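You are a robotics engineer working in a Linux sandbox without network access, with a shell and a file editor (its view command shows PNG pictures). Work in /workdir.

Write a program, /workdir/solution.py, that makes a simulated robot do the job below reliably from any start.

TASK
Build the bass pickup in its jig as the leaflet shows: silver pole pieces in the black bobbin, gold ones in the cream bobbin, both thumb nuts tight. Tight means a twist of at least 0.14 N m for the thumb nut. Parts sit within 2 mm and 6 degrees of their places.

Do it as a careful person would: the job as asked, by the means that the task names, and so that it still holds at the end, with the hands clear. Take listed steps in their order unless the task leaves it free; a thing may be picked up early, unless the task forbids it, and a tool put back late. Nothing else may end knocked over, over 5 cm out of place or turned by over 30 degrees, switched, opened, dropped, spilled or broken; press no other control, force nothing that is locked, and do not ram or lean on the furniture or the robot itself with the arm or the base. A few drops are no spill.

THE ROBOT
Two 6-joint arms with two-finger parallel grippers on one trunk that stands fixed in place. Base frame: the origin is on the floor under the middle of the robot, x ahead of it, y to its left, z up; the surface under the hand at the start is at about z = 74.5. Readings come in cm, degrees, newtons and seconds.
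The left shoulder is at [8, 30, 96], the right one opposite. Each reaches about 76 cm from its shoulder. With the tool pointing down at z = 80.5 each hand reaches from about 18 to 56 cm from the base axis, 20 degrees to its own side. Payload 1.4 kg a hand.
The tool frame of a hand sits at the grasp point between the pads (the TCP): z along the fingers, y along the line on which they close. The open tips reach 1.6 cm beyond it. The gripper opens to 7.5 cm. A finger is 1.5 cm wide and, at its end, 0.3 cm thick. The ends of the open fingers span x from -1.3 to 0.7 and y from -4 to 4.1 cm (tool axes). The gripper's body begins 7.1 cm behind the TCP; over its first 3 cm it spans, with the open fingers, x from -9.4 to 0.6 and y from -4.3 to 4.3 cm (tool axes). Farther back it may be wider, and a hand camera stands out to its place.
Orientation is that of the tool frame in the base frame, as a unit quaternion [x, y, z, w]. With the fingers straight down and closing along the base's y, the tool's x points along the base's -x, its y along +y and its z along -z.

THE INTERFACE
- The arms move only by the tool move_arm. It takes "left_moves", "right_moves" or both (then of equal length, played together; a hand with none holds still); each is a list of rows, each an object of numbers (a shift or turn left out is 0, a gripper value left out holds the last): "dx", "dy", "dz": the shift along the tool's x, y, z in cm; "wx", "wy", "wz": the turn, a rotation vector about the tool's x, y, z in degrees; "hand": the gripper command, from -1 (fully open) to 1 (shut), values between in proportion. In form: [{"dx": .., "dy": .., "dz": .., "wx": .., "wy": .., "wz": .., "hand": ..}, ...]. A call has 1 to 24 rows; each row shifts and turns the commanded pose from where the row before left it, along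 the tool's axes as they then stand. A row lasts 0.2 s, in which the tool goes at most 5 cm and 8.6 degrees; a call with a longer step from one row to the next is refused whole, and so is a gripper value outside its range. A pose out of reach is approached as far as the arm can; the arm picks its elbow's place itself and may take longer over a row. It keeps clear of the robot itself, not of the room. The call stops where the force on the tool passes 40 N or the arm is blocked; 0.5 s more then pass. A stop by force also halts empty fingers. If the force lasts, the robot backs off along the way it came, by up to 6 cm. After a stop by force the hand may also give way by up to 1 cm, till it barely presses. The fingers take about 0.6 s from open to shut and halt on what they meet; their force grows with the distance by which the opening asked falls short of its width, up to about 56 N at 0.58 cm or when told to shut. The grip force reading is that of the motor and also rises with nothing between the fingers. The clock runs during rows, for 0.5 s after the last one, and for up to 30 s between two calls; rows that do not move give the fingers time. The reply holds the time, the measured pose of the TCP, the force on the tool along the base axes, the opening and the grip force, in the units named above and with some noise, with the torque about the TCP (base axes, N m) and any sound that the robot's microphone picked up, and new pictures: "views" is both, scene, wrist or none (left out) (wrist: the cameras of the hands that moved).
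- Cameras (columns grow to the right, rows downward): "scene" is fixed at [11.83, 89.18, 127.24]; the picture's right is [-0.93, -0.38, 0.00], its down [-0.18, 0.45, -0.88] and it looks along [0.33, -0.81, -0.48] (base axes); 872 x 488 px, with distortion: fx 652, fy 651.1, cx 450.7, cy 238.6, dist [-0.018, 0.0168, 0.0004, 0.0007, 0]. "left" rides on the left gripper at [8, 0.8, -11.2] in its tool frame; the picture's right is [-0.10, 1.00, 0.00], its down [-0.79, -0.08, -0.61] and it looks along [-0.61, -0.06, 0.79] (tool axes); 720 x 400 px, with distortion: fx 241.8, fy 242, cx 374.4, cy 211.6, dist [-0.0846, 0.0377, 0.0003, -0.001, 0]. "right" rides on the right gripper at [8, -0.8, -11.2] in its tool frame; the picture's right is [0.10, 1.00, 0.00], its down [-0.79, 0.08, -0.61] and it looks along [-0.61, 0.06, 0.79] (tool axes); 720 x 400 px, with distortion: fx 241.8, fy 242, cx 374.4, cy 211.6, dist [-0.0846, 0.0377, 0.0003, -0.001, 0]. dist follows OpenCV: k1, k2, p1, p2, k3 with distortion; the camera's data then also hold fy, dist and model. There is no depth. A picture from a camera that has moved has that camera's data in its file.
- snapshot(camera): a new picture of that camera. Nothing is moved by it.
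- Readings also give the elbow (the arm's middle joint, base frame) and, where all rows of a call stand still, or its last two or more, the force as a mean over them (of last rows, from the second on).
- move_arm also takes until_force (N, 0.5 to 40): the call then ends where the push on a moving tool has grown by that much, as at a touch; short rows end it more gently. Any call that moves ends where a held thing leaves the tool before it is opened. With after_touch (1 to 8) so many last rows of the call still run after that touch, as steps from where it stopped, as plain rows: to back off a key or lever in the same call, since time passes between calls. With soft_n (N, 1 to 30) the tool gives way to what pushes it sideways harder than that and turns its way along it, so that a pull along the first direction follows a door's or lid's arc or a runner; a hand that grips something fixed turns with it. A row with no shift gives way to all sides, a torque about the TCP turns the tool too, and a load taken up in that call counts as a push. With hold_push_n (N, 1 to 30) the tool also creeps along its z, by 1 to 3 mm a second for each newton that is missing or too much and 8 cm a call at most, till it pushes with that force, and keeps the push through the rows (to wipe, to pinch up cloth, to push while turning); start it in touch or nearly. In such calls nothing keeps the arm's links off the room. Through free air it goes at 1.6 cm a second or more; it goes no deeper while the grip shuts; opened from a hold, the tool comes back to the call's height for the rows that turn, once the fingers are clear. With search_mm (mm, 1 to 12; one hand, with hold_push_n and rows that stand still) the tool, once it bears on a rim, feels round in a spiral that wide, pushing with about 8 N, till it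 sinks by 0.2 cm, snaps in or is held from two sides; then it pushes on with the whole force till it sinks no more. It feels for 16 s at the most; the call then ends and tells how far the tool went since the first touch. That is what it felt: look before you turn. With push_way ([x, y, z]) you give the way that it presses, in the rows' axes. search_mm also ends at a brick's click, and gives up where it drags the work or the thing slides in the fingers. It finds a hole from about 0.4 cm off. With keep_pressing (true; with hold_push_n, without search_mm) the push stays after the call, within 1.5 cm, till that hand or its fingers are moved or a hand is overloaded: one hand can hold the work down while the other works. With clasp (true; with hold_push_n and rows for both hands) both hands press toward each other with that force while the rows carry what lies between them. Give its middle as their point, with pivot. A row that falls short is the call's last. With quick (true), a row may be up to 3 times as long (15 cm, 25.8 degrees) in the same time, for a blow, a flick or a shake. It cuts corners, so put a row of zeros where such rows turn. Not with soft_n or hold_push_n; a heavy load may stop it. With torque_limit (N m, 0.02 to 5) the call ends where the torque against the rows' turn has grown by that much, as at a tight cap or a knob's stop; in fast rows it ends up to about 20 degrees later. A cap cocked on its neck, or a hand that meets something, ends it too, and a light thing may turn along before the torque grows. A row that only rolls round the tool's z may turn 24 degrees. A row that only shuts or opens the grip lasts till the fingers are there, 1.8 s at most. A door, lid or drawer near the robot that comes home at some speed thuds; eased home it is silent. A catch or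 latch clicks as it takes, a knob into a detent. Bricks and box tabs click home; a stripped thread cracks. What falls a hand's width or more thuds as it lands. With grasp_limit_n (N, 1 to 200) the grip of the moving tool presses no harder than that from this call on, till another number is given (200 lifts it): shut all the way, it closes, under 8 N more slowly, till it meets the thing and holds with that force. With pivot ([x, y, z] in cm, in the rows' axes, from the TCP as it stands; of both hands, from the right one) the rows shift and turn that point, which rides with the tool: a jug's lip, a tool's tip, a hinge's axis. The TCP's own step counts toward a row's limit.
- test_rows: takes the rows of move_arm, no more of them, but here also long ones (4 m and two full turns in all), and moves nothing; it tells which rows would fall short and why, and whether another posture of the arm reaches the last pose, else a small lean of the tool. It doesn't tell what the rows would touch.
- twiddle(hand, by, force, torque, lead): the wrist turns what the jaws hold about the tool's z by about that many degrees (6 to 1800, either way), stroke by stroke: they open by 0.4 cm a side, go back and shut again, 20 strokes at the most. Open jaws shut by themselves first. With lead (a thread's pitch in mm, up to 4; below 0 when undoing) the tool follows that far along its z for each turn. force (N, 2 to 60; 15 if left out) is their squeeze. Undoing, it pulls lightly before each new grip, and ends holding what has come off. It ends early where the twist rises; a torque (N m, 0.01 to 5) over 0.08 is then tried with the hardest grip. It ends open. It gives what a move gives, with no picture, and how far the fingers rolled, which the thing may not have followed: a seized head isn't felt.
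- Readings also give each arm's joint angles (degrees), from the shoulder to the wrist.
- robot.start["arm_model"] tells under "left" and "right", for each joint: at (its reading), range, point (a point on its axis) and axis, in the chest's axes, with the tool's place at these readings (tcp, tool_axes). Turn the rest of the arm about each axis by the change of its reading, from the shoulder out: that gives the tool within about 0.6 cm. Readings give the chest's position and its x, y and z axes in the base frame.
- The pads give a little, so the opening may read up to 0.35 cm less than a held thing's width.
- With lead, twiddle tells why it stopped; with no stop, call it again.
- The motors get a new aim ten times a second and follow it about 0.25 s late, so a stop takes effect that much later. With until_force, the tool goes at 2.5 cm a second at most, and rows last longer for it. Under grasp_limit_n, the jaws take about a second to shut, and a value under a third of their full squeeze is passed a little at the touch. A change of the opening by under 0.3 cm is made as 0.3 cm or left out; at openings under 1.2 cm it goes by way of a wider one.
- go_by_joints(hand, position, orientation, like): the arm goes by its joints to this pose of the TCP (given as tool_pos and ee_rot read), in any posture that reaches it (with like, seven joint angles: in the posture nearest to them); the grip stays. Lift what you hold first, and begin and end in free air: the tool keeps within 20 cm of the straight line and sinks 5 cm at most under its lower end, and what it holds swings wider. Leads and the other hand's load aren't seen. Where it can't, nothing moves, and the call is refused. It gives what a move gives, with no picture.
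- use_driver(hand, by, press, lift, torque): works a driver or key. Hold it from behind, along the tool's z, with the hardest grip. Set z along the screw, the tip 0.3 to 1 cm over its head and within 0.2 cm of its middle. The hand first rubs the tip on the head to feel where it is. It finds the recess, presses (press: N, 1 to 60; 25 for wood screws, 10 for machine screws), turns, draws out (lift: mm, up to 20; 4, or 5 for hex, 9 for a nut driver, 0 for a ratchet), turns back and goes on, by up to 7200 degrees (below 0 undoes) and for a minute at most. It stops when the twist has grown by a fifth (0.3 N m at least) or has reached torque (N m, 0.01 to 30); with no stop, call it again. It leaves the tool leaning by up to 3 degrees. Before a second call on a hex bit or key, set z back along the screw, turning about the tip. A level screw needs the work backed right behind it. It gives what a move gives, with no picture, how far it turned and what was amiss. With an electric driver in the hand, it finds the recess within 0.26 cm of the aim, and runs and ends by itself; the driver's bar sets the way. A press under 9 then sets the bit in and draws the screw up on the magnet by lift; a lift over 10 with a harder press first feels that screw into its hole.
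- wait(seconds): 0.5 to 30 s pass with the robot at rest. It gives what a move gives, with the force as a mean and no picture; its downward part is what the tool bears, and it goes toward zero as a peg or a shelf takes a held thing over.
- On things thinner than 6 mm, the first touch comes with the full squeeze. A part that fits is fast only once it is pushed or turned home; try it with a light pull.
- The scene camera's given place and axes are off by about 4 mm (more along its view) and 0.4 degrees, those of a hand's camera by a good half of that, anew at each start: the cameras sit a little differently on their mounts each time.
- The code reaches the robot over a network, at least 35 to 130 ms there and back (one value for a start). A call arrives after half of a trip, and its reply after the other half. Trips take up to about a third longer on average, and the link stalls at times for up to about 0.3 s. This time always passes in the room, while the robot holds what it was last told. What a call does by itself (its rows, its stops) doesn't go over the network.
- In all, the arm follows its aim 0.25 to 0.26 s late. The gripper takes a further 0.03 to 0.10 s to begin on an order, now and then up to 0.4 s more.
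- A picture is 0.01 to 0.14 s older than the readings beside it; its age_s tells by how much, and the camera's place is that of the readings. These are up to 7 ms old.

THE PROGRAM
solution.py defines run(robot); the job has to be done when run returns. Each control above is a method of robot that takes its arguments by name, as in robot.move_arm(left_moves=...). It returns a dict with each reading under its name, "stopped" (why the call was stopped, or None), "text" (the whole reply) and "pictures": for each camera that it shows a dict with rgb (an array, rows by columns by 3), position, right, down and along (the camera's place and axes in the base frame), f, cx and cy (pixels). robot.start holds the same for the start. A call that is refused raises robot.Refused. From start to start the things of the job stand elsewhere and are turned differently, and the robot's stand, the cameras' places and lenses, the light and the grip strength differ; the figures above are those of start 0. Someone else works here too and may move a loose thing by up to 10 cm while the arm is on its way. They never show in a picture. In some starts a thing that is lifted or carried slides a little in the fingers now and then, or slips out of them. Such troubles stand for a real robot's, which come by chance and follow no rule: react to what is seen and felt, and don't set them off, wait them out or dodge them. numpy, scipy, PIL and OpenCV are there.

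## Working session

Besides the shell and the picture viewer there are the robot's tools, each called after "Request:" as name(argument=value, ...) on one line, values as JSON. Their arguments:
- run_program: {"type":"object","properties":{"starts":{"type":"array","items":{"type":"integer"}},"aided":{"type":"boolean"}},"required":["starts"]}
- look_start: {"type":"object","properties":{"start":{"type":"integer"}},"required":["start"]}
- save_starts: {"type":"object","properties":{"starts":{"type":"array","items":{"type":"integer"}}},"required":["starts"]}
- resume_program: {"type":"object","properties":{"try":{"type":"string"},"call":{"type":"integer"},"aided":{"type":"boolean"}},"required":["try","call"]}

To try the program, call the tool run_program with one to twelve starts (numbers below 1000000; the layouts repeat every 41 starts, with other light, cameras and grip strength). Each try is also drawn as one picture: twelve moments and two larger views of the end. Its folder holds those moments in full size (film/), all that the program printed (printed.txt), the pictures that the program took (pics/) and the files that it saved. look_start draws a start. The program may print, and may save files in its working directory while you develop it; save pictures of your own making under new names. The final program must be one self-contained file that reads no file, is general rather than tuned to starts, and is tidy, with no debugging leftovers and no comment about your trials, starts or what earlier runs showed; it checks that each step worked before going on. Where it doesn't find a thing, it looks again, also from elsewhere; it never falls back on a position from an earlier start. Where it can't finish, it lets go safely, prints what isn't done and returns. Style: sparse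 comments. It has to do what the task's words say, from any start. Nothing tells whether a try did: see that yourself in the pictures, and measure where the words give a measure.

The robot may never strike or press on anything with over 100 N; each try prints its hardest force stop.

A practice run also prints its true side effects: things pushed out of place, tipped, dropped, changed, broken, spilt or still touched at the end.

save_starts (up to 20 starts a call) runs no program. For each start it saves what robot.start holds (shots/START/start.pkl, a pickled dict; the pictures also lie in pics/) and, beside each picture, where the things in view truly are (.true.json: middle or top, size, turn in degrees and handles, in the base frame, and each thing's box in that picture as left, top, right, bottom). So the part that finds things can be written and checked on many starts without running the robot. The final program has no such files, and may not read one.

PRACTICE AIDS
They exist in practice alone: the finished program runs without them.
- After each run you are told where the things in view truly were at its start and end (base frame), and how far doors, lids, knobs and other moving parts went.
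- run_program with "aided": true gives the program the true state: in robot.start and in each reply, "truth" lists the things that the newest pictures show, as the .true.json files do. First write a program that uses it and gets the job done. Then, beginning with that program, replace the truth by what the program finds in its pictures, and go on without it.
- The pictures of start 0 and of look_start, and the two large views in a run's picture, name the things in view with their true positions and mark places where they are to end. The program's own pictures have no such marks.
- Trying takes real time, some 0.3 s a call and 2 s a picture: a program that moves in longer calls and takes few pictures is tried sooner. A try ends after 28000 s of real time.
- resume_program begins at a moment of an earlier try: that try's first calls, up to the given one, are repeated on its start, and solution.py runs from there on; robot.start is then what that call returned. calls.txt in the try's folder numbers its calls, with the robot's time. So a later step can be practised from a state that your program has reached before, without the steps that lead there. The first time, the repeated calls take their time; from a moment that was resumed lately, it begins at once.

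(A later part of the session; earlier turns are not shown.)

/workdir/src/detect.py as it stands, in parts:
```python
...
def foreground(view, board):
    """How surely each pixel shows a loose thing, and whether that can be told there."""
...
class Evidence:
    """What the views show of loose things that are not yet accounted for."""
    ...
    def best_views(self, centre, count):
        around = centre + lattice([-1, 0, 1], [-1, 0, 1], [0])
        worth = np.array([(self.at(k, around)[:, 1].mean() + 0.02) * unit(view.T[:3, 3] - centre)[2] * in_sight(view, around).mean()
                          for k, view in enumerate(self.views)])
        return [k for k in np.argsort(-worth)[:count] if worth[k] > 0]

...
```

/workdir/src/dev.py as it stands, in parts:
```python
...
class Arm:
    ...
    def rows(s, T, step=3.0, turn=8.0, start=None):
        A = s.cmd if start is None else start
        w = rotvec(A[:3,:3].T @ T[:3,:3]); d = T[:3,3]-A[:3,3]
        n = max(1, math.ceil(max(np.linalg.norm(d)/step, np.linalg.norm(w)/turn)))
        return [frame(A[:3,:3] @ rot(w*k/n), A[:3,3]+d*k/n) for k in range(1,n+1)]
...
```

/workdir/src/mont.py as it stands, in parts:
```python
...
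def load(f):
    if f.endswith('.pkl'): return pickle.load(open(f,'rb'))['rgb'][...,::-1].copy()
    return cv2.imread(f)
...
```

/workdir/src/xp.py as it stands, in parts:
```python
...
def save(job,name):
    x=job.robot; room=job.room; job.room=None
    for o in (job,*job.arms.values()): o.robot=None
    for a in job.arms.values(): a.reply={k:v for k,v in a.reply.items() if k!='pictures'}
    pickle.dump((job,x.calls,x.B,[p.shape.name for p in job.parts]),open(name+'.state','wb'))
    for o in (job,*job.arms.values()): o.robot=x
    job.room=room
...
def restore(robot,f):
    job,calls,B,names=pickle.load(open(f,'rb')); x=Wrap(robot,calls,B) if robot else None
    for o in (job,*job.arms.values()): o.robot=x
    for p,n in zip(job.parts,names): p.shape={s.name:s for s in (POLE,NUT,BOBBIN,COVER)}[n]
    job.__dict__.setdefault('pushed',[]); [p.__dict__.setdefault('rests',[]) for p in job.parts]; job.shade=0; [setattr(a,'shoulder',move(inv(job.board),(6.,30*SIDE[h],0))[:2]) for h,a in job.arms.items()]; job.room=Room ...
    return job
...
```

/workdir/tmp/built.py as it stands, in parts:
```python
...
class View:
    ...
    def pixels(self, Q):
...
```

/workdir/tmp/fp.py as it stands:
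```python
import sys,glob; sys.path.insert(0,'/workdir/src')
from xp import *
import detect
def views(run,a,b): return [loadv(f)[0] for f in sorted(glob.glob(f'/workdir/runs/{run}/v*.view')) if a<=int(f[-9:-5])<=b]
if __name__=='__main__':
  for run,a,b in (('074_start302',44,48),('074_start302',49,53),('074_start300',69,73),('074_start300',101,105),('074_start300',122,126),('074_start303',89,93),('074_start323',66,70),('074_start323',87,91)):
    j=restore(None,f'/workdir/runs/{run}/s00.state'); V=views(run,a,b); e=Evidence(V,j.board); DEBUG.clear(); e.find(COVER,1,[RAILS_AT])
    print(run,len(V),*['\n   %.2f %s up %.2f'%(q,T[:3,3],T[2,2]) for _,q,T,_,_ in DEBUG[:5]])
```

```bash
cd /workdir/tmp; sed -n 1,140p ../src/detect.py; cat > r2.py <<'E'
from fp import *
run=sys.argv[1]; d=f'/workdir/runs/{run}/s00.state'
j=restore(None,d); calls=pickle.load(open(d,'rb'))[1]; V=views(run,3,calls)
e=Evidence(V,j.board); p=np.array(eval(sys.argv[2])); rows=[]
for k in e.best_views(p,6):
    v=V[k]; u=v.pixels(np.float32(p-v.T[:3,3])[None]@np.float32(v.T[:3,:3]))[0]
    x,y=int(u[0]),int(u[1]); 
    def crop(a):
        a=cv2.copyMakeBorder(a,40,40,40,40,cv2.BORDER_CONSTANT); return cv2.resize(a[y:y+80,x:x+80],None,fx=3,fy=3,interpolation=cv2.INTER_NEAREST)
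    l,kn=foreground(v,j.board)
    m=np.uint8(np.dstack([l*kn*255,l*kn*255,~kn*160]))
    rows.append(np.vstack([crop(np.uint8(v.img)),crop(m)]))
from PIL import Image; Image.fromarray(np.hstack(rows)).save('m.png')
E
python r2.py 071_start230 "(4.58,5.35,0.45)"
```

```text
from room import *


def ray_image(view):
    u, v = np.meshgrid(np.arange(-4.5, view.w + 8, 8), np.arange(-4.5, view.h + 8, 8))
    d = np.float32(view.rays(np.stack([u, v], -1))).reshape(*u.shape, 3)
    return cv2.resize(d, None, fx=8, fy=8, interpolation=cv2.INTER_LINEAR)[8:8 + view.h, 8:8 + view.w]


def grown(mask, pixels):
    return cv2.dilate(np.uint8(mask), cv2.getStructuringElement(cv2.MORPH_ELLIPSE, (2 * pixels + 1,) * 2)) > 0


def local_median(view, mask, size):
    """The median colour of the masked pixels round each pixel; the others are set to a checker that leaves it unchanged."""
    small, mask = view.img[1::3, 1::3], mask[1::3, 1::3]
    checker = 255 * (np.indices(mask.shape).sum(0) % 2)
    out = cv2.medianBlur(np.uint8(np.where(mask[..., None], small, checker[..., None])), size)
    out[cv2.blur(np.float32(mask), (size, size)) < 0.06] = np.median(small[mask], 0) if mask.any() else 0
    return cv2.resize(np.float32(out), (view.w, view.h))


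def foreground(view, board):
    """How surely each pixel shows a loose thing, and whether that can be told there."""
    d, eye = ray_image(view), np.float32(view.T[:3, 3])
    table, felt, rack = (eye + d * ((z - eye[2]) / np.minimum(d[..., 2:], -0.05)) for z in (TABLE, 0.0, RACKS[0][1][2]))
    x, y = felt[..., 0], np.abs(felt[..., 1])
    on_board, on_rack = hits_box(eye, table, *BOARD, 2), hits_box(eye, table, *RACKS[0], 2) | hits_box(eye, table, *RACKS[1], 2)
    on_felt = (np.abs(x) < 13.09) & (y < 30.58) & ~on_rack
    label = (x > -13.05) & (x < -11.15) & (y < 7.55)
    holes = (np.hypot(rack[..., 0] + 6, (np.abs(rack[..., 1]) - 11.9) % 4.2 - 2.1) < 0.55) & on_rack
    hand = np.zeros(d.shape[:2], bool)
    for tool_pose, width in view.hands:
        hidden = behind_hand(tool_pose, width, eye, table[1::3, 1::3].reshape(-1, 3)).reshape(table[1::3, 1::3].shape[:2])
        hand |= grown(cv2.resize(np.uint8(hidden), (view.w, view.h), interpolation=cv2.INTER_NEAREST), 3)
    hidden = hand | (d[..., 2] > -0.2) | (np.abs(table[..., :2]) > (42, 50)).any(-1) | (table[..., 0] > 21) & (np.abs(table[..., 1]) < 33)
    for lo, hi in [BEAM] + POSTS:
        hidden |= grown(hits_box(np.float32(move(board, eye)), np.float32(move(board, table)), lo, hi, 1.05), 4)
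    wood = is_wood(view.img)
    bare, on_jig = wood & ~hidden & ~on_felt, grown(hits_box(eye, table, *JIG, 2) | hits_box(eye, table, *JIG_RIM, 2), 2)
    tint = (view.img + 10) / (np.median(view.img[bare], 0) + 10 if bare.any() else [180, 135, 90])
    hue = tint[..., 2] / tint[..., 0]
    striking = ((hue < 0.62) | on_jig & (hue > 1.5) & (tint[..., 0] < 0.6) & (tint[..., 1] < 1.45 * tint[..., 0])) & ~hidden
    unknown = grown(label | holes, 2) | on_jig | hidden
    unknown |= grown((table[..., 0] > 16.5) & (np.abs(table[..., 1]) < 33) & (hue > 1.2), 2)
    here, odd = np.log(view.img + 10), np.full(d.shape[:2], 99.0, np.float32)
    for mask, plain, slack in ((~on_board, wood, 1.0), (on_felt, is_felt(view.img), 1.0), (on_rack, wood, 1.3),
                               (on_board & ~on_felt & ~on_rack, wood, 2.0)):
        change = here - np.log(local_median(view, mask & plain & ~unknown, 31) + 10)
        light = change.mean(-1)
        measure = np.sqrt((np.maximum(light, 0) / 0.3) ** 2 + (np.minimum(light, 0) / 0.65) ** 2
                          + ((change[..., 0] - change[..., 1]) / 0.16) ** 2 + ((change[..., 2] - change[..., 1]) / 0.2) ** 2) / slack
        odd = np.where(grown(mask, 1), np.minimum(odd, measure), odd)
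    loose = np.maximum(odd ** 4 / (1 + odd ** 4), striking & unknown)
    return cv2.morphologyEx(loose, cv2.MORPH_OPEN, np.ones((3, 3))), ~unknown | striking


def silhouette(shape, T, view):
    mask = np.zeros((view.h, view.w), np.uint8)
    for solid in shape.solids:
        uv = view.project(move(T, solid.points))
        if (uv > -2000).all():
            cv2.fillConvexPoly(mask, cv2.convexHull(np.int32(np.round(uv * 8))), 1, shift=3)
    return mask > 0


def sprawling(shape, rest, x):
    """Poses at x, y, z, heading and tilt (two angles), with the middle kept off the ground."""
    T = hinge(2, x[:, 3], np.c_[x[:, :2], np.maximum(x[:, 2], np.maximum(support(x[:, 0], x[:, 1]), 0.7) + 0.6)])
    T[:, :3, :3] = T[:, :3, :3] @ Rotation.from_rotvec(np.c_[x[:, 4:], 0 * x[:, 0]], True).as_matrix() @ rest
    return T


def resting(shape, rest, x):
    """The same poses, each let down until it touches; a tilt that nothing props is taken back."""
    shares = (1.0, 0.8, 0.5, 0.0) if x[:, 4:].any() else [0.0]
    x = np.concatenate([x * [1, 1, 1, 1, share, share] for share in shares])
    T, points = sprawling(shape, rest, x), np.r_[shape.points, shape.skin[:, :3]]
    P = placed(np.float32(T), np.float32(points[(points @ rest.T)[:, 2] < 0.1][::2]))
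    inner = P[..., :2] + 0.15 * unit(x[:, None, :2] - P[..., :2]) * (np.abs(x[:, 4:]).max(1) < 10)[:, None, None]
    T[:, 2, 3] += (support(inner[..., 0], inner[..., 1]) - P[..., 2]).max(1)
    T = T.reshape(len(shares), -1, 4, 4)
    return T[np.argmax(np.diff(T[..., 2, 3], axis=0, append=99) > 0, 0), np.arange(T.shape[1])]


def open_ground(x, y):
    """Whether a place is on the table and clear of the leaflet and the shirt."""
    return (x > -37) & ((x < 17.5) | (np.abs(y) > 30)) & (np.hypot(x - 1, y - 52) > 13)


class Evidence:
    """What the views show of loose things that are not yet accounted for."""

    def __init__(self, views, board):
        self.views, self.maps, self.chance = views, [], np.random.default_rng(0)
        for view in views:
            loose, known = foreground(view, board)
            near = np.minimum((25 * ray_image(view)[..., 2] / view.T[2, 3]) ** 2, 1)
            near[[0, -1]], near[:, [0, -1]] = 0, 0
            self.maps.append(np.float32(np.dstack([loose * known * near, known * near])))

    def explain(self, shape, T):
        for view, loose in zip(self.views, self.maps):
            loose[grown(silhouette(shape, T, view), 2)] = 0

    def at(self, k, P):
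        view = self.views[k]
        return view.sample(self.maps[k], view.pixels(np.float32(P - view.T[:3, 3]) @ np.float32(view.T[:3, :3])))

    def peaks(self, height, radius, count, on_jig=False):
        """Places where a thing of this size may lie."""
        cell = max(0.2, radius / 4)
        x, y = np.meshgrid(np.arange(-36, 21, cell), np.arange(-48, 48, cell))
        P = np.dstack([x, y, support(x, y) + height])
        sums = sum(self.at(k, P) for k in range(len(self.views)))
        layer = sums[..., 0] / (sums[..., 1] + 0.3) * ((P[..., 2] > height + 1) == on_jig)
        size = radius / cell
        blob = np.dot(np.dstack([cv2.GaussianBlur(layer, (0, 0), k * size, borderType=cv2.BORDER_CONSTANT) for k in (0.6, 2)]), np.float32([1, -0.8]))
        top = (blob == cv2.dilate(blob, np.ones((int(3 * size) | 1,) * 2))) & (blob > 0.04) & open_ground(x, y)
        return P[top][np.argsort(-blob[top])[:count], :2]

    def best_views(self, centre, count):
        around = centre + lattice([-1, 0, 1], [-1, 0, 1], [0])
        worth = np.array([(self.at(k, around)[:, 1].mean() + 0.02) * unit(view.T[:3, 3] - centre)[2] * in_sight(view, around).mean()
                          for k, view in enumerate(self.views)])
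        return [k for k in np.argsort(-worth)[:count] if worth[k] > 0]

    def cover(self, shape, T, chosen, grow=0.0):
        """For poses T, the loose and the judged area inside the silhouettes."""
        scale = 1 + 2 * grow / shape.size
        P, N, sums = placed(T, shape.skin[:, :3] * scale), (shape.skin[:, 3:] * scale.prod() / scale) @ np.swapaxes(T[:, :3, :3], 1, 2), 0
        for k in chosen:
            eye = self.views[k].T[:3, 3]
            facing = (N * unit(eye - P)).sum(-1)
            if P[..., 2].min() < 0:
                facing *= ~hits_box(eye, P, *BOARD, 0.995)
            sums = sums + self.at(k, P) * np.maximum(facing, 0)[..., None]
        if shape is POLE and not grow and T[0, 2, 2] > 0.9:
            # The side of a silver pole mirrors what it stands on, so it counts only if it shows.
            side = shape.skin[:, 5] == 0
```

View /workdir/tmp/m.png

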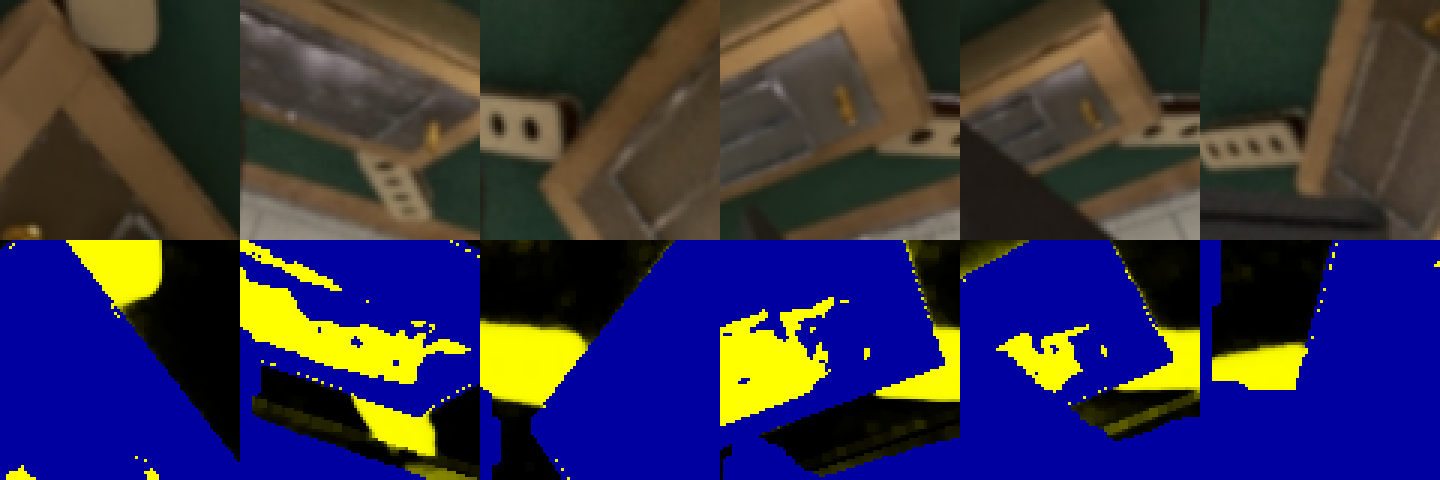

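```bash
cd /workdir/src; sed -n 140,246p detect.py; cat room.py | sed -n 1,50p
```

```text
            side = shape.skin[:, 5] == 0
            sums[:, side] *= ((sums[:, side] @ [1, -0.6]).sum(1) > 0)[:, None, None]
        return sums.sum(1)

    def guesses(self, shape, poses, rest, tilt, seed, chosen, known):
        """The best poses near seed: one by silhouettes, and one from there by edges."""
        spread, rng = np.array([0.3 * shape.radius, 0.3 * shape.radius, 0.7, 25, tilt, tilt]), self.chance
        x = np.r_[seed, PLATE + 1, 0, 0, 0] + rng.normal(size=(400, 6)) * spread * [1, 1, 1, 2.4 if shape is BOBBIN else 15, 1, 1]
        for _ in range(9):
            T = poses(shape, rest, x)
            score = self.cover(shape, T, chosen) @ [1, -0.45]
            best = np.argsort(-score)[:8]
            spread = spread * 0.7
            x = np.r_[x[best], x[np.repeat(best, 10)] + rng.normal(size=(80, 6)) * spread]
        if score[best[0]] < 0.1 or shape is POLE:
            return [T[best[0]]] * int(score[best[0]] > 0.1)
        spread, x = np.array([0.1 * shape.radius, 0.1 * shape.radius, 0.4, 6, 0.7 * tilt, 0.7 * tilt]), x[:1]
        for count in (800, 300, 150, 80):
            x = np.r_[x, x[rng.integers(len(x), size=count)] + rng.normal(size=(count, 6)) * spread]
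            score = edge_scores(shape, poses(shape, rest, x), [self.views[k] for k in chosen[:6]], known)
            x, spread = x[np.argsort(-score)[:6]], spread / 2
        return [T[best[0]], poses(shape, rest, x)[0]]

    def search(self, shape, rest, tilt, seed, known):
        """How well a part that rests near seed fits, and its pose."""
        chosen = self.best_views(np.r_[seed, 0.5], 7)
        views, guesses = [self.views[k] for k in chosen[:6]], chosen and self.guesses(shape, resting, rest, tilt, seed, chosen, known)
        if not guesses:
            return 0.0, None
        spread = np.diag([0.5 + tilt / 8, 0.5 + tilt / 8, 6, 0.25, 0.25, 0.05]) ** 2
        T, _, share = max((fit_part(shape, T, spread, views, 0.3, known) for T in guesses), key=lambda fit: fit[2])
        inside, snug, wide = (self.cover(shape, T[None], chosen, grow)[0] for grow in (0.0, 0.1, 0.6))
        full, around = inside[0] / (inside[1] + 0.1), (wide - snug)[0] / (abs(wide - snug)[1] + 1)
        far = min(np.linalg.norm(T[:3, 3] - view.T[:3, 3]) for view in views)
        shown = max(in_sight(view, move(T, shape.skin[:, :3])).mean() for view in views)
        unpropped = shape in (COVER, BOBBIN) and 0.1 < abs(T[2, 2]) < 0.998 and np.ptp(support(*move(T, shape.points).T[:2])) == 0
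        return share + 0.3 * (full - np.clip(around, 0, 1)) - 0.01 * max(far - 35, 0) - 0.7 * max(0.6 - shown, 0) - 0.08 * unpropped, T

    def search_jig(self, shape, known):
        """The same for a part that has fallen onto the jig, where it may lie anyhow and hardly stands out."""
        chosen, flat = self.best_views(np.array([0, 0, PLATE]), 6), shape in (COVER, BOBBIN)
        guesses = [frame(None, (x, y, PLATE + 1)) for x, y in lattice(np.arange(-2.4, 3, 0.8), (-3.3, 0, 3.3)) if shape is BOBBIN]
        for rest, height, radius, _ in RESTS[shape.name][:3] if chosen else ():
            for seed in lattice((-3, 3), (-5, 0, 5)) if flat else self.peaks(height + 0.5, radius, 3, on_jig=True):
                guesses += self.guesses(shape, sprawling, rest, 20 if flat else 8, seed, chosen, known)
        spread, views = np.diag([3, 3, 6, 0.25, 0.25, 0.25]) ** 2, [self.views[k] for k in chosen]
        fits = [fit_part(shape, T, spread, views, 0.42, known) for T in guesses]
        return [(share + 0.17, T) for T, _, share in fits if share > 0.3 and T[2, 3] > 1]

    def find(self, shape, count, known, misses=()):
        """The likeliest places of so many parts of this shape; a place that has proved empty counts less."""
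        candidates = [self.search(shape, rest, tilt, seed, known) for rest, height, radius, tilt in RESTS[shape.name]
                      for seed in self.peaks(height, radius, 2 * count + 3)]
        candidates = [(quality - 0.15 * (T[2, 3] > PLATE), T) for quality, T in candidates if quality > 0.3 and open_ground(*T[:2, 3])]
        if not any(quality > 0.6 for quality, _ in candidates):
            candidates += self.search_jig(shape, known)
        candidates = [(quality - 0.1 * sum(np.linalg.norm(T[:3, 3] - p) < 0.6 for p in misses), T) for quality, T in candidates]
        found = []
        for quality, T in sorted(candidates, key=lambda c: -c[0]):
            # The cover and the pocket are hollow, so a clear fit may reach into other things.
            clear = shape in (COVER, BOBBIN) and quality > 0.54
            clash = any(overlap(shape, T, other, at) for other, at in known + [(shape, at) for at in found] if other is shape or not clear)
            DEBUG.append((shape, quality, T, clash, len(found) < count))  # dev
            if quality > 0.45 and len(found) < count and not clash:
                found.append(T)
                self.explain(shape, T)
        return found


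DEBUG = []  # dev
UPRIGHT, LEANING, LYING, NUT_LYING, UPTURNED = (rot([0, angle, 0]) for angle in (0, 32, 90, 79.5, 180))
# How each part may rest: its turn, the height and size of its trace, and how far it may tilt.
RESTS = {"cover": [(UPRIGHT, 1.2, 3.0, 6), (UPTURNED, 1.2, 3.0, 6), (LYING, 2.5, 2.5, 0)],
         "bobbin": [(UPRIGHT, 0.9, 2.2, 18), (LEANING, 1.0, 2.2, 6), (LEANING.T, 1.0, 2.2, 6), (LYING, 1.2, 2.0, 5)],
         "nut": [(NUT_LYING, 1.1, 0.9, 12), (LYING, 1.1, 0.9, 0), (UPRIGHT, 2.3, 0.9, 0), (UPTURNED, 0.9, 0.9, 0)],
         "pole": [(UPRIGHT, 2.15, 0.45, 0), (LYING, 0.5, 0.55, 10)]}


def overlap(shape, T, other, at):
    P = move(inv(at) @ T, 0.8 * shape.skin[:, :3])
    return np.min([s.distance(P) for s in other.solids]) < -0.1


def in_sight(view, P):
    uv = view.project(P)
    seen = (uv > 2).all(1) & (uv < [view.w - 3, view.h - 3]).all(1)
    for tool_pose, width in view.hands:
        seen &= ~behind_hand(tool_pose, width, view.T[:3, 3], P)
    return seen


def paleness(shape, T, views):
    """Above 0 for a silver pole or a cream bobbin, by its median colour against the wood's. Slanting views glare, so they come last."""
    normals = unit(shape.skin[:, 3:])
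    P, N = move(T, shape.skin[:, :3] * (0.8 + 0.2 * np.abs(normals))), normals @ T[:3, :3].T
    telling, seen = np.abs(normals[:, 2]) > 0 if shape is BOBBIN else N[:, 2] > 0.5, []
    for view in views:
        facing = (N * unit(view.T[:3, 3] - P)).sum(1)
        on = telling & (facing > 0.15) & in_sight(view, P)
        if on.any():
            seen.append(((facing[on] ** 2).sum() / np.linalg.norm(view.T[:3, 3] - T[:3, 3]), view, P[on]))
    seen = [(view.sample(view.img, view.project(P)) + 5) / (np.median(view.img[is_wood(view.img)], 0) + 5)
            for worth, view, P in sorted(seen, key=lambda s: -s[0])[:3] if worth > 0.4 * max(s[0] for s in seen)]
    if not seen:
        return 0.0
    c = np.median(np.concatenate(seen), 0)
    return math.log(c[2] / c[0] / 0.9 if shape is POLE else c[1] / (0.45 + 0.3 * abs(T[2, 2])))
from shapes import *


def raised(T, dz):
    return frame(None, (0, 0, dz)) @ T


# Sections of a finger: z, back edge, thickness.
FINGER_SECTIONS = [(1.6, -0.6, 0.3), (1.2, -0.9, 0.34), (0.8, -1.25, 0.4), (0.4, -1.6, 0.46), (0.0, -1.9, 0.52), (-0.6, -2.4, 0.62),
                   (-1.3, -3.05, 0.75), (-2.3, -3.9, 1.1), (-3.3, -5.0, 1.5), (-4.2, -6.2, 1.85), (-5.5, -9.4, 2.4)]
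SECTIONS, FINGER_CORNER = np.array(FINGER_SECTIONS).T, np.array([0.65, 0, 1.6])
FINGER_POINTS = np.array([(x, y, z) for z, back, thick in FINGER_SECTIONS for x in np.linspace(0.65, back, 4)
                          for y in (0.0, 0.3 + (thick - 0.3) * (1 - 0.6 * (0.65 - x) / (0.65 - back)))])
TIP_POINTS = np.r_[[(x, s * np.interp(-z, -SECTIONS[0], SECTIONS[2]), z) for z in 1.6 - np.linspace(0, 1.6, 22) ** 2 for s in (1, -1)
                    for x in (0.65, np.interp(-z, -SECTIONS[0], SECTIONS[1]))],
                   lattice(np.linspace(-0.6, 0.65, 12), (-0.3, 0.3), [1.6]), lattice((-0.6, 0.65), np.linspace(-0.3, 0.3, 7), [1.6])]
BODY_POINTS = np.concatenate([lattice(np.linspace(-9.4, 0.7, 6), np.linspace(-4.3, 4.3, 6), [-7.0, -10.0]),
                              lattice([-14.0, -9.0, -4.4, -1.4], [-3.0, 0.0, 3.0], [-14.0, -17.0, -20.0]),
                              lattice([7.4, 9.6], [-1.9, 0.0, 1.9], [-10.2, -13.2]), lattice([2.0, 3.5, 5.0, 6.5], [0.0], [-11.0])])


def finger_points(*widths):
    return np.concatenate([(FINGER_POINTS + [0, w / 2, 0]) * [1, s, 1] for w in set(widths) for s in (1, -1)])


POSTS = [((-1.0, y - 7, 70.0), (13.0, y + 7, 104.0)) for y in (30, -30)]


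def support(x, y):
    """The height of the table, the board and its fittings."""
    z = np.full(np.shape(x), TABLE, np.float32)
    for lo, hi in [BOARD] + RACKS + [JIG, JIG_RIM]:
        z[(x > lo[0]) & (x < hi[0]) & (y > lo[1]) & (y < hi[1])] = hi[2]
    return z


class Room:
    """Height maps of all that the hands must keep clear of, grown sideways by each of MARGINS."""

    CELL, CORNER, MARGINS = 0.125, np.array([-60.0, -75.0]), (0.14, 0.4, 1.0)

    def __init__(self, board):
        x, y = np.meshgrid(*(np.arange(c, -c, self.CELL) for c in self.CORNER), indexing="ij")
        bx, by = move(board, np.stack([x, y, 0 * x], -1)).transpose(2, 0, 1)[:2]
        leaflet = np.clip(2.0 * (x - 17.6) + TABLE, TABLE, 27.0) * (np.abs(y) < 33)
        shirt = np.clip(3.0 * (14.0 - np.hypot(x - 1.0, y - 53.0)) + TABLE, TABLE, 9.0)
        beam = np.where((bx < BEAM[1][0]) & (np.abs(by) < BEAM[1][1]), BEAM[1][2] - FELT_HEIGHT, TABLE)
        posts = np.where((np.hypot(bx - 6, np.abs(by) - 30) < 6.5) | (np.hypot(bx + 4, by) < 6), 50.0, TABLE)
        piano = np.where((y < -58) & (x > -6), 30.0, TABLE)
        self.fixed = np.float32(np.max([support(x, y), np.where(leaflet > 0, leaflet, TABLE), shirt, beam, posts, piano], 0))
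```

```bash
cd /workdir/src; cat job.py
```

```text
from bench import *

NUT_HOME, PITCH, RUN_DOWN, FIRM, ATTEMPTS = 4.1, 0.07, 6.0 * 360, 0.16, 14
QUICK = None  # dev
# How far a part may stand above its seat, and the share of its outline that has to show there.
SEATED = {"bobbin": (0.1, 0.25), "pole": (0.2, 0.36), "cover": (0.18, 0.3), "nut": (0.2, 0.3)}
# The way of a bobbin's lowest corner from its seat, pressing beyond what stops it: x, y, z, pitch, roll.
DIP = [(-0.45, 0.55, 0.7, 3, 10), (-0.45, 0.55, -0.4, 3, 10), (-0.45, -0.8, -0.4, 3, 10), (-0.45, -0.6, -0.5, 0, 10),
       (0.7, -0.2, -0.6, 0, 10), (0.5, 0, -0.6, 0, 4), (0.1, 0, -0.2, 0, 4)]
DITHER = lattice(np.linspace(-0.24, 0.24, 25), np.linspace(-0.24, 0.24, 25), [0])
TURNING = Grasps(round_grasps(2.15, (0.5, 1.5), (1.2, 1.4), 9.0, range(-30, 51, 5)), SPINS)


def resampled(poses, step):
    """Poses along a turn, about step degrees apart."""
    gap = np.linalg.norm(twist(poses[1], poses[0])[:3])
    shares = np.linspace(0, len(poses) - 1, 1 + math.ceil(gap * (len(poses) - 1) / step))[:-1]
    return [shifted(poses[int(s)], s % 1 * twist(poses[int(s) + 1], poses[int(s)])) for s in shares] + [poses[-1]]


class Job(Bench):
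    """The steps of the leaflet."""

    turned, jig_known = 0.0, False

    def measure_jig(self):
        """The baseplate has some play in the jig, so its studs and bobbins are measured again after each firm push."""
        if self.jig_known:
            return
        views = self.views_of([T[:3, 3] * [1, 0.5, 1] for T in self.studs for _ in range(2)], 15, (-40, 40, 40, -40))
        for k, T in enumerate(self.studs):
            found, _, share = fit_part(STUD_POST, T, spread_in(np.eye(3), [0.1] * 3, (0.1, 0.1, 0.01)), views, 0.18, self.things(near=T))
            self.studs[k] = found if share > 0.25 else T
            note("stud", found[:3, 3], share, self.robot.plate())
        for part in self.parts:
            if part.fitted and part.shape is BOBBIN and not any(p.fitted for p in self.parts if p.shape is COVER):
                T = self.plate @ frame(None, (math.copysign(ROW, part.pose[0, 3]), 0, 0.65))
                part.pose = fit_part(BOBBIN, T, spread_in(np.eye(3), (0.1, 0.1, 0.3), (0.04, 0.04, 0.01)), views, 0.1, self.things(part, T))[0]
                note("bobbin", part.pose[:3, 3], twist(part.pose, T), truth(self, BOBBIN, part.pose))
        self.jig_known = True

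    @property
    def plate(self):
        a, b = (T[:3, 3] for T in self.studs)
        return frame(rot([0, 0, math.degrees(math.atan2(a[0] - b[0], b[1] - a[1]))]), (*(a + b)[:2] / 2, PLATE))

    def see_in_jig(self, part, seat, guesses):
        """Measures a part that has been let go in the jig, starting from guesses (pose, play of turns, play of shifts)."""
        (rise, least), views, others = SEATED[part.shape.name], [], self.things(part, seat)
        for sides in ((-40, 40), (70, 0, -70)):
            views += self.views_of([seat[:3, 3]] * 3, 16, sides)
            fits = [fit_part(part.shape, T, spread_in(np.eye(3), turn, shift), views, 2 * max(shift), others) for T, turn, shift in guesses]
            T, _, share = fits[np.argmax([fit[2] - 0.04 * (k > 0) for k, fit in enumerate(fits)])]
            note("  in jig", twist(T, seat), np.array([f[2] for f in fits]), truth(self, part.shape, T))
            if share > least and T[2, 3] < seat[2, 3] + rise:
                break
        if share < least:
            raise Trouble(f"the {part.shape.name} is not where it was put")
        part.pose, part.sharp = T, True
        self.map_room()
        if T[2, 3] > seat[2, 3] + rise:
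            raise Trouble(f"the {part.shape.name} is not down in its place")

    def guide(self, poses):
        """Leads the held part slowly through these poses, as far as what it meets lets it."""
        arm = self.holder
        corners = [arm.pose] + [T @ inv(self.in_hand) for T in poses]
        path = []
        for a, b in zip(corners, corners[1:]):
            d = twist(b, a)
            n = 1 + int(np.linalg.norm(d[3:]) / 0.15 + np.linalg.norm(d[:3]) / 2)
            path += [arm.joints_for(shifted(a, d * (k + 1) / n)) for k in range(n)]
        self.check(arm.follow(path, free=False))

    def fit_bobbin(self, part, x):
        """Dips one corner into the pocket, slides it against the end rail and then the far rail, and lets the rest drop in."""
        seat = self.plate @ frame(None, (x, 0, 0.65))
        corner = frame(None, (1.1, -4.4, -0.65))
        # The roll costs reach.
        steepest = 10 if min(np.linalg.norm(seat[:2, 3] - arm.shoulder) for arm in self.arms.values()) < 65.5 else 6

        def dipped(x, y, z, pitch, roll):
            return seat @ corner @ frame(rot([pitch, min(roll, steepest), 0]), (x, y, z)) @ inv(corner)

        start = dipped(*DIP[0])
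        self.fetch(part, start)
        way_up = inv(start) @ self.carry(start, 2.0)
        for height in (0.7, 0.0):
            self.see_held()
            self.check(self.holder.line(raised(start, height) @ way_up @ inv(self.in_hand), 0.5))
        self.guide([dipped(*step) @ way_up for step in DIP[1:]])
        note("  stir", twist(self.holder.pose @ self.in_hand, seat @ way_up), truth(self, BOBBIN, seat))
        self.release(seat)
        guesses = [(seat, (0.2, 0.3, 0.4), (0.06, 0.06, 0.015)), (raised(seat, 0.35), (1, 3, 2), (0.3, 0.3, 0.15))]
        guesses += [(raised(seat, 0.2) @ frame(rot([0, s, 0])), (0.5, 1.5, 1), (0.25, 0.1, 0.04)) for s in (11, -11)]
        guesses += [(raised(seat, 0.17) @ frame(rot([s, 0, 0])), (0.2, 0.3, 0.4), (0.06, 0.2, 0.015)) for s in (2.3, -2.3)]
        self.see_in_jig(part, seat, guesses)

    def rest_on_rim(self, view, pose):
        """Corrects the part's place in the hand, given that it stands on the rim at the height of pose."""
        shape, T = self.held.shape, view.tool @ self.in_hand
        sight, rise, others = unit(T[:3, 3] - view.T[:3, 3]), pose[2, 3] - T[2, 3], self.things(near=T)
        starts = [frame(None, (*along * sight[:2], rise)) @ T for along in (np.clip(rise / min(sight[2], -0.1), -0.5, 0.5), 0)]
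        fits = [fit_part(shape, start, spread_in(np.eye(3), [0.7] * 3, (0.15, 0.15, 0.03)), [view], 0.28, others) for start in starts]
        on_rim = max(fits, key=lambda fit: fit[2])[0]
        note("  on rim", np.array([f[2] for f in fits]), twist(on_rim, T), "sight %.2f" % sight[2], truth(self, shape, on_rim))
        self.in_hand = inv(view.tool) @ on_rim

    def engage(self, pose, mouths, depth):
        """Lowers the held part from this pose, at which it just meets its mates at the mouths, till it is on or in them."""
        arm, shape, mouths, rim = self.holder, self.held.shape, np.array(mouths), mouths[0][2]

        def tips():
            return move(self.in_hand @ inv(pose), mouths)

        def sink(by):
            arm.sink(tips().mean(0), rim - by)
            self.check()
            return rim - move(arm.pose, tips().mean(0))[2]

        def comes_off():
            """Draws the part back up. A nut that has met its thread withstands this light pull."""
            low = rim - move(arm.pose, tips().mean(0))[2]
            if any(sink(-up) < low - 0.15 or shape is not NUT for up in (0.5, 0.8, 1.1)):
                return True
            sink(low)
            return False

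        def touch_beside():
            """The camera cannot tell how far the part stands out of the fingers; a touch beside the mouth does."""
            self.see_held()
            arm.aim(tips(), mouths + (0.52 * np.copysign(away, (away[0], mouths[0, 1], 0)) if shape is NUT else 0.42 * away), 0.1)
            if sink(0.6) > 0.4:
                sink(1.1)
            self.rest_on_rim(arm.look(), pose)

        self.see_held()
        self.check(arm.line(raised(pose, 0.55) @ inv(self.in_hand), 0.7))
        away = unit((pose - arm.pose @ arm.mount)[:3, 3] * [1, 1, 0])
        hope = np.exp(50 * (DITHER @ away) ** 2 - 100 * (DITHER ** 2).sum(1))
        for peck in range(12):
            if shape is not COVER and peck % 3 == 0:
                touch_beside()
                if not comes_off():
                    return
            if shape is COVER or peck % 3 == 0:
                self.see_held()
            else:
                arm.look()
            arm.aim(tips(), mouths + DITHER[hope.argmax()])
            caught = sink(0.5) > 0.12
            tried = (move(arm.pose, tips()) - mouths).mean(0)
            note("  tried", DITHER[hope.argmax()], tried)
            hope *= 1 - 0.85 * np.exp(-130 * ((DITHER - tried)[:, :2] ** 2).sum(1))
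            if (caught or shape is NUT) and sink(depth + 0.15) < depth - 0.15:
                note("  wiggle", rim - move(arm.pose, tips().mean(0))[2])
                self.guide([frame(None, (x, y, -depth - 0.1)) @ pose for x, y in ((0.15, 0), (0, 0.15), (-0.15, 0), (0, -0.15), (0, 0))])
            view = arm.look()
            T = view.tool @ self.in_hand
            spread = spread_in(np.eye(3), [0.7] * 3, (0.04, 0.04, 0.3))
            inside = fit_part(shape, frame(T[:3, :3], (*pose[:2, 3], T[2, 3])), spread, [view], 0.4, self.things(near=T))[0]
            felt, seen = pose[2, 3] - T[2, 3], pose[2, 3] - inside[2, 3]
            note("  peck felt %.2f seen %.2f" % (felt, seen), "T", twist(T, pose), truth(self, shape, pose), arm.q)
            beside = np.linalg.norm(T[:2, 3] - pose[:2, 3]) > 0.3 and felt > depth + 0.15
            if felt > 0.3 and seen > 0.3 and not beside:
                self.in_hand = inv(view.tool) @ inside
                return
            if shape is COVER and felt < 0.3:
                self.rest_on_rim(view, pose)
            if not comes_off():
                return
        raise Trouble(f"the {shape.name} will not go on")

    def fit_pole(self, part, x, y):
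        bobbin = next(p for p in self.parts if p.shape is BOBBIN and p.pose[0, 3] * x > 0)
        mouth = move(bobbin.pose, (0, y, 0.65))
        goal = frame(None, mouth + (0, 0, 0.3))
        self.fetch(part, goal)
        pose = raised(self.carry(goal, 2.3), 0.8)
        self.engage(pose, [mouth], 0.7)
        seat = raised(pose, -1.3)
        self.release(seat)
        self.see_in_jig(part, seat, [(raised(seat, z), [0.5 + z] * 3, (0.1, 0.1, 0.03 + z / 10)) for z in (0.0, 0.7, 1.3)])

    def fit_cover(self, part):
        seat = raised(self.plate, 1.0)
        goal = raised(seat, 0.8)
        self.fetch(part, goal)
        pose = raised(self.carry(goal, 2.3), 0.5)
        self.engage(pose, [T[:3, 3] + (0, 0, 0.65) for T in self.studs], 0.55)
        self.release(seat)
        self.see_in_jig(part, seat, [(seat, [0.3] * 3, (0.06, 0.06, 0.03)), (raised(seat, 0.7), [4] * 3, (0.2, 0.2, 0.4))])

    def on_stud(self, part, goal):
        if np.linalg.norm(part.pose[:2, 3] - goal[:2, 3]) > 0.6:
            return False
        try:
            self.see_in_jig(part, raised(goal, 0.1), [(raised(goal, -z), [1.0] * 3, (0.06, 0.06, 0.15)) for z in (0.0, 0.3)])
        except Trouble:
            return False
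        return True

    def fit_nut(self, part, number):
        stud = self.studs[number]
        goal = raised(stud, 1.55)
        if not self.on_stud(part, goal):
            self.turned = 0.0
            self.fetch(part, goal)
            self.engage(raised(self.carry(goal, 2.0), 0.6), [stud[:3, 3] + (0, 0, 0.65)], 0.6)
            self.release(goal)
            if not self.on_stud(part, goal):
                raise Trouble("the nut has come off its stud")
        self.tighten(part)

    def strokes(self, part):
        """For each hand that can turn the nut, the tool's poses along its best stroke; the better hand comes first."""
        self.map_room(part)
        found = []
        for arm in self.arms.values():
            cost, T = all_costs(arm, self.room, TURNING, frame(None, (*part.pose[:2, 3], NUT_HOME)), 0.9)
            best = (-np.inf,)
            for steps in range(2, 13):
                runs = np.array([np.roll(cost, -k, 0) for k in range(steps + 1)])
                worth = math.log(steps) - 0.25 * runs.max(0) - 0.25 * runs.mean(0) - 0.3 * TURNING.costs
                first, k = np.unravel_index(worth.argmax(), worth.shape)
                if worth[first, k] > best[0]:
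                    best = (worth[first, k], arm, [T[(first + n) % len(SPINS), k] for n in range(steps, -1, -1)])
            found += [best] * (len(best) > 1)
        self.map_room()
        return [way[1:] for way in sorted(found, key=lambda way: -way[0])]

    def turn(self, arm, stroke, height, force, idle=None):
        """One stroke at the nut and back; gives the angle and the twists felt. With the idle twist, it feels its way and ends once the nut holds."""
        start = raised(stroke[0], height)
        for tolerance in (0.17, 0.17, 0.3, 0.3):
            if np.linalg.norm(twist(start, arm.pose)[3:]) > tolerance:
                arm.line(start)
        start, poses, twists = arm.pose, resampled(stroke, 8.0), []
        arm.grip(0, force)
        stopped = None if 1.8 < arm.width < 2.4 else "the fingers missed the nut"
        done = 1
        for end in [len(poses)] if idle is None else range(2, len(poses) + 1):
            if stopped or idle is not None and sum(t > idle + 0.1 for t in twists) > 4:
                break
            stopped, done = arm.follow([arm.joints_for(raised(T, height - 0.2)) for T in poses[done:end]], free=False), end
            twists.append(arm.reply[arm.hand + "_wrist_torque"][2])
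        angle = -twist(arm.pose, start)[2]
        note("  stroke %.0f" % angle, force, twists, arm.width, twist(start, raised(stroke[0], height))[3:], self.robot.nut(start))
        arm.grip(3.1)
        if stopped:
            self.withdraw(arm)
            raise Trouble(stopped)
        arm.follow([arm.joints_for(raised(poses[k], height + 0.1 * (k > 0))) for k in range(done - 2, -1, -1)])
        return angle, twists

    def tighten(self, part):
        """Runs the nut down, then goes on with a hard grip till several strokes have met a twist well above what is asked."""
        for arm, stroke in self.strokes(part):
            self.use(arm.hand)
            self.exit = np.eye(4)
            self.travel(arm, raised(stroke[0], 3.0), opening=3.1)
            arm.look()
            arm.follow([arm.joints_for(raised(T, 3.0)) for T in stroke[1:3]])
            idle, firm, slack = [arm.reply[arm.hand + "_wrist_torque"][2]], 0, 0
            for count in range(200):
                height, feeling = max(0.4 - PITCH * self.turned / 360, 0), self.turned > RUN_DOWN
                if count == 0:
                    arm.follow([arm.joints_for(raised(stroke[0], height + h)) for h in (2.6, 2.1, 1.1, 0)])
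                if count % 5 == 0 or count == 1:
                    self.refit(part, [arm.look()], 0.3)
                if count == QUICK: return self.withdraw(arm)  # dev
                angle, twists = self.turn(arm, stroke, height, *(48 + 4 * slack, np.median(idle)) if feeling else [33])
                self.turned += angle
                part.pose[2, 3] = NUT_HOME + height
                if not feeling:
                    idle += twists
                elif np.mean(sorted(twists)[-2:]) > np.median(idle) + FIRM:
                    firm += 1
                else:
                    slack += 1
                if firm > 3 or slack > 8:
                    break
            self.withdraw(arm)
            home = frame(None, (*part.pose[:2, 3], NUT_HOME))
            self.see_in_jig(part, home, [(home, [0.5] * 3, (0.06, 0.06, 0.15))])
            if firm > 3:
                self.turned = 0.0
                return
        raise Trouble("the nut does not feel tight")

    def choose(self, shape):
        """The next part of this shape to try: pale for a shade of 1, dark for -1, any for 0."""
        loose, shade = [p for p in self.parts if p.shape is shape and not p.fitted], self.shade
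        for _ in range(3):
            known = [p for p in loose if p.pose is not None]
            doubt = -0.3 if len(known) == len(loose) else 0.0
            right = [p for p in known if p.paleness * shade >= 0] or [p for p in known if p.paleness * shade > doubt]
            if right:
                return min(right, key=lambda p: (p.pose[2, 3] < PLATE, p.failures, -p.paleness * shade))
            if len(known) == len(loose):
                max(known, key=lambda p: p.paleness * shade).pose = None
            self.take_stock(self.survey())
        raise Trouble(f"no {shape.name} is to be found")

    def attempt(self, shape, shade, fit, *place):
        self.shade = shade
        for _ in range(ATTEMPTS):
            part = None
            try:
                if self.held:
                    self.set_down()
                self.measure_jig()
                part = self.choose(shape)
                fit(part, *place)
                part.fitted, self.jig_known = True, shape is POLE and sum(p.fitted for p in self.parts if p.shape is POLE) not in (3, 7)
                return True
            except (Trouble, ValueError, self.robot.Refused) as trouble:
                print("Trying again:", trouble)
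                self.jig_known = False
                if part:
                    part.failures += 1
        return False

    def steps_left(self):
        steps = [("cream bobbin", BOBBIN, 1, self.fit_bobbin, ROW), ("black bobbin", BOBBIN, -1, self.fit_bobbin, -ROW)]
        for name, shade, x in (("gold", -1, ROW), ("silver", 1, -ROW)):
            steps += [(f"{name} pole {k + 1}", POLE, shade, self.fit_pole, x, y) for k, y in enumerate(HOLE_ROW)]
        steps += [("cover", COVER, 0, self.fit_cover)] + [(f"thumb nut {k + 1}", NUT, 0, self.fit_nut, k) for k in (0, 1)]
        return steps[sum(p.fitted for p in self.parts):]

    def clear_hands(self):
        for _ in range(3):
            try:
                if self.held:
                    self.set_down()
                for hand in sorted(self.busy):
                    self.park(self.arms[hand])
                return
            except (Trouble, ValueError, self.robot.Refused) as trouble:
                print("On the way out:", trouble)

    def build(self):
        self.take_stock(self.survey())
        for _, *step in self.steps_left():
            if not self.attempt(*step):
                break
        self.clear_hands()
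        return [name for name, *_ in self.steps_left()]


def locate_board(robot):
    """Seeks the board with the fixed camera, and then with all cameras while the hands rise and draw aside."""
    board = find_board(View(robot.start["pictures"]["scene"]))
    for _ in range(3):
        if board is None:
            robot.move_arm(left_moves=[{"dy": 2.5, "dz": -1.0}] * 2, right_moves=[{"dy": -2.5, "dz": -1.0}] * 2)
            boards = (find_board(View(robot.snapshot(camera=name)["pictures"][name])) for name in ("scene", *HANDS))
            board = next((found for found in boards if found is not None), None)
    return board


def run(robot):
    board = locate_board(robot)
    undone = ["the board with the jig was not found"] if board is None else Job(robot, board).build()
    print("Not done: " + ", ".join(undone) if undone else "The pickup is built and both thumb nuts are tight.")
```

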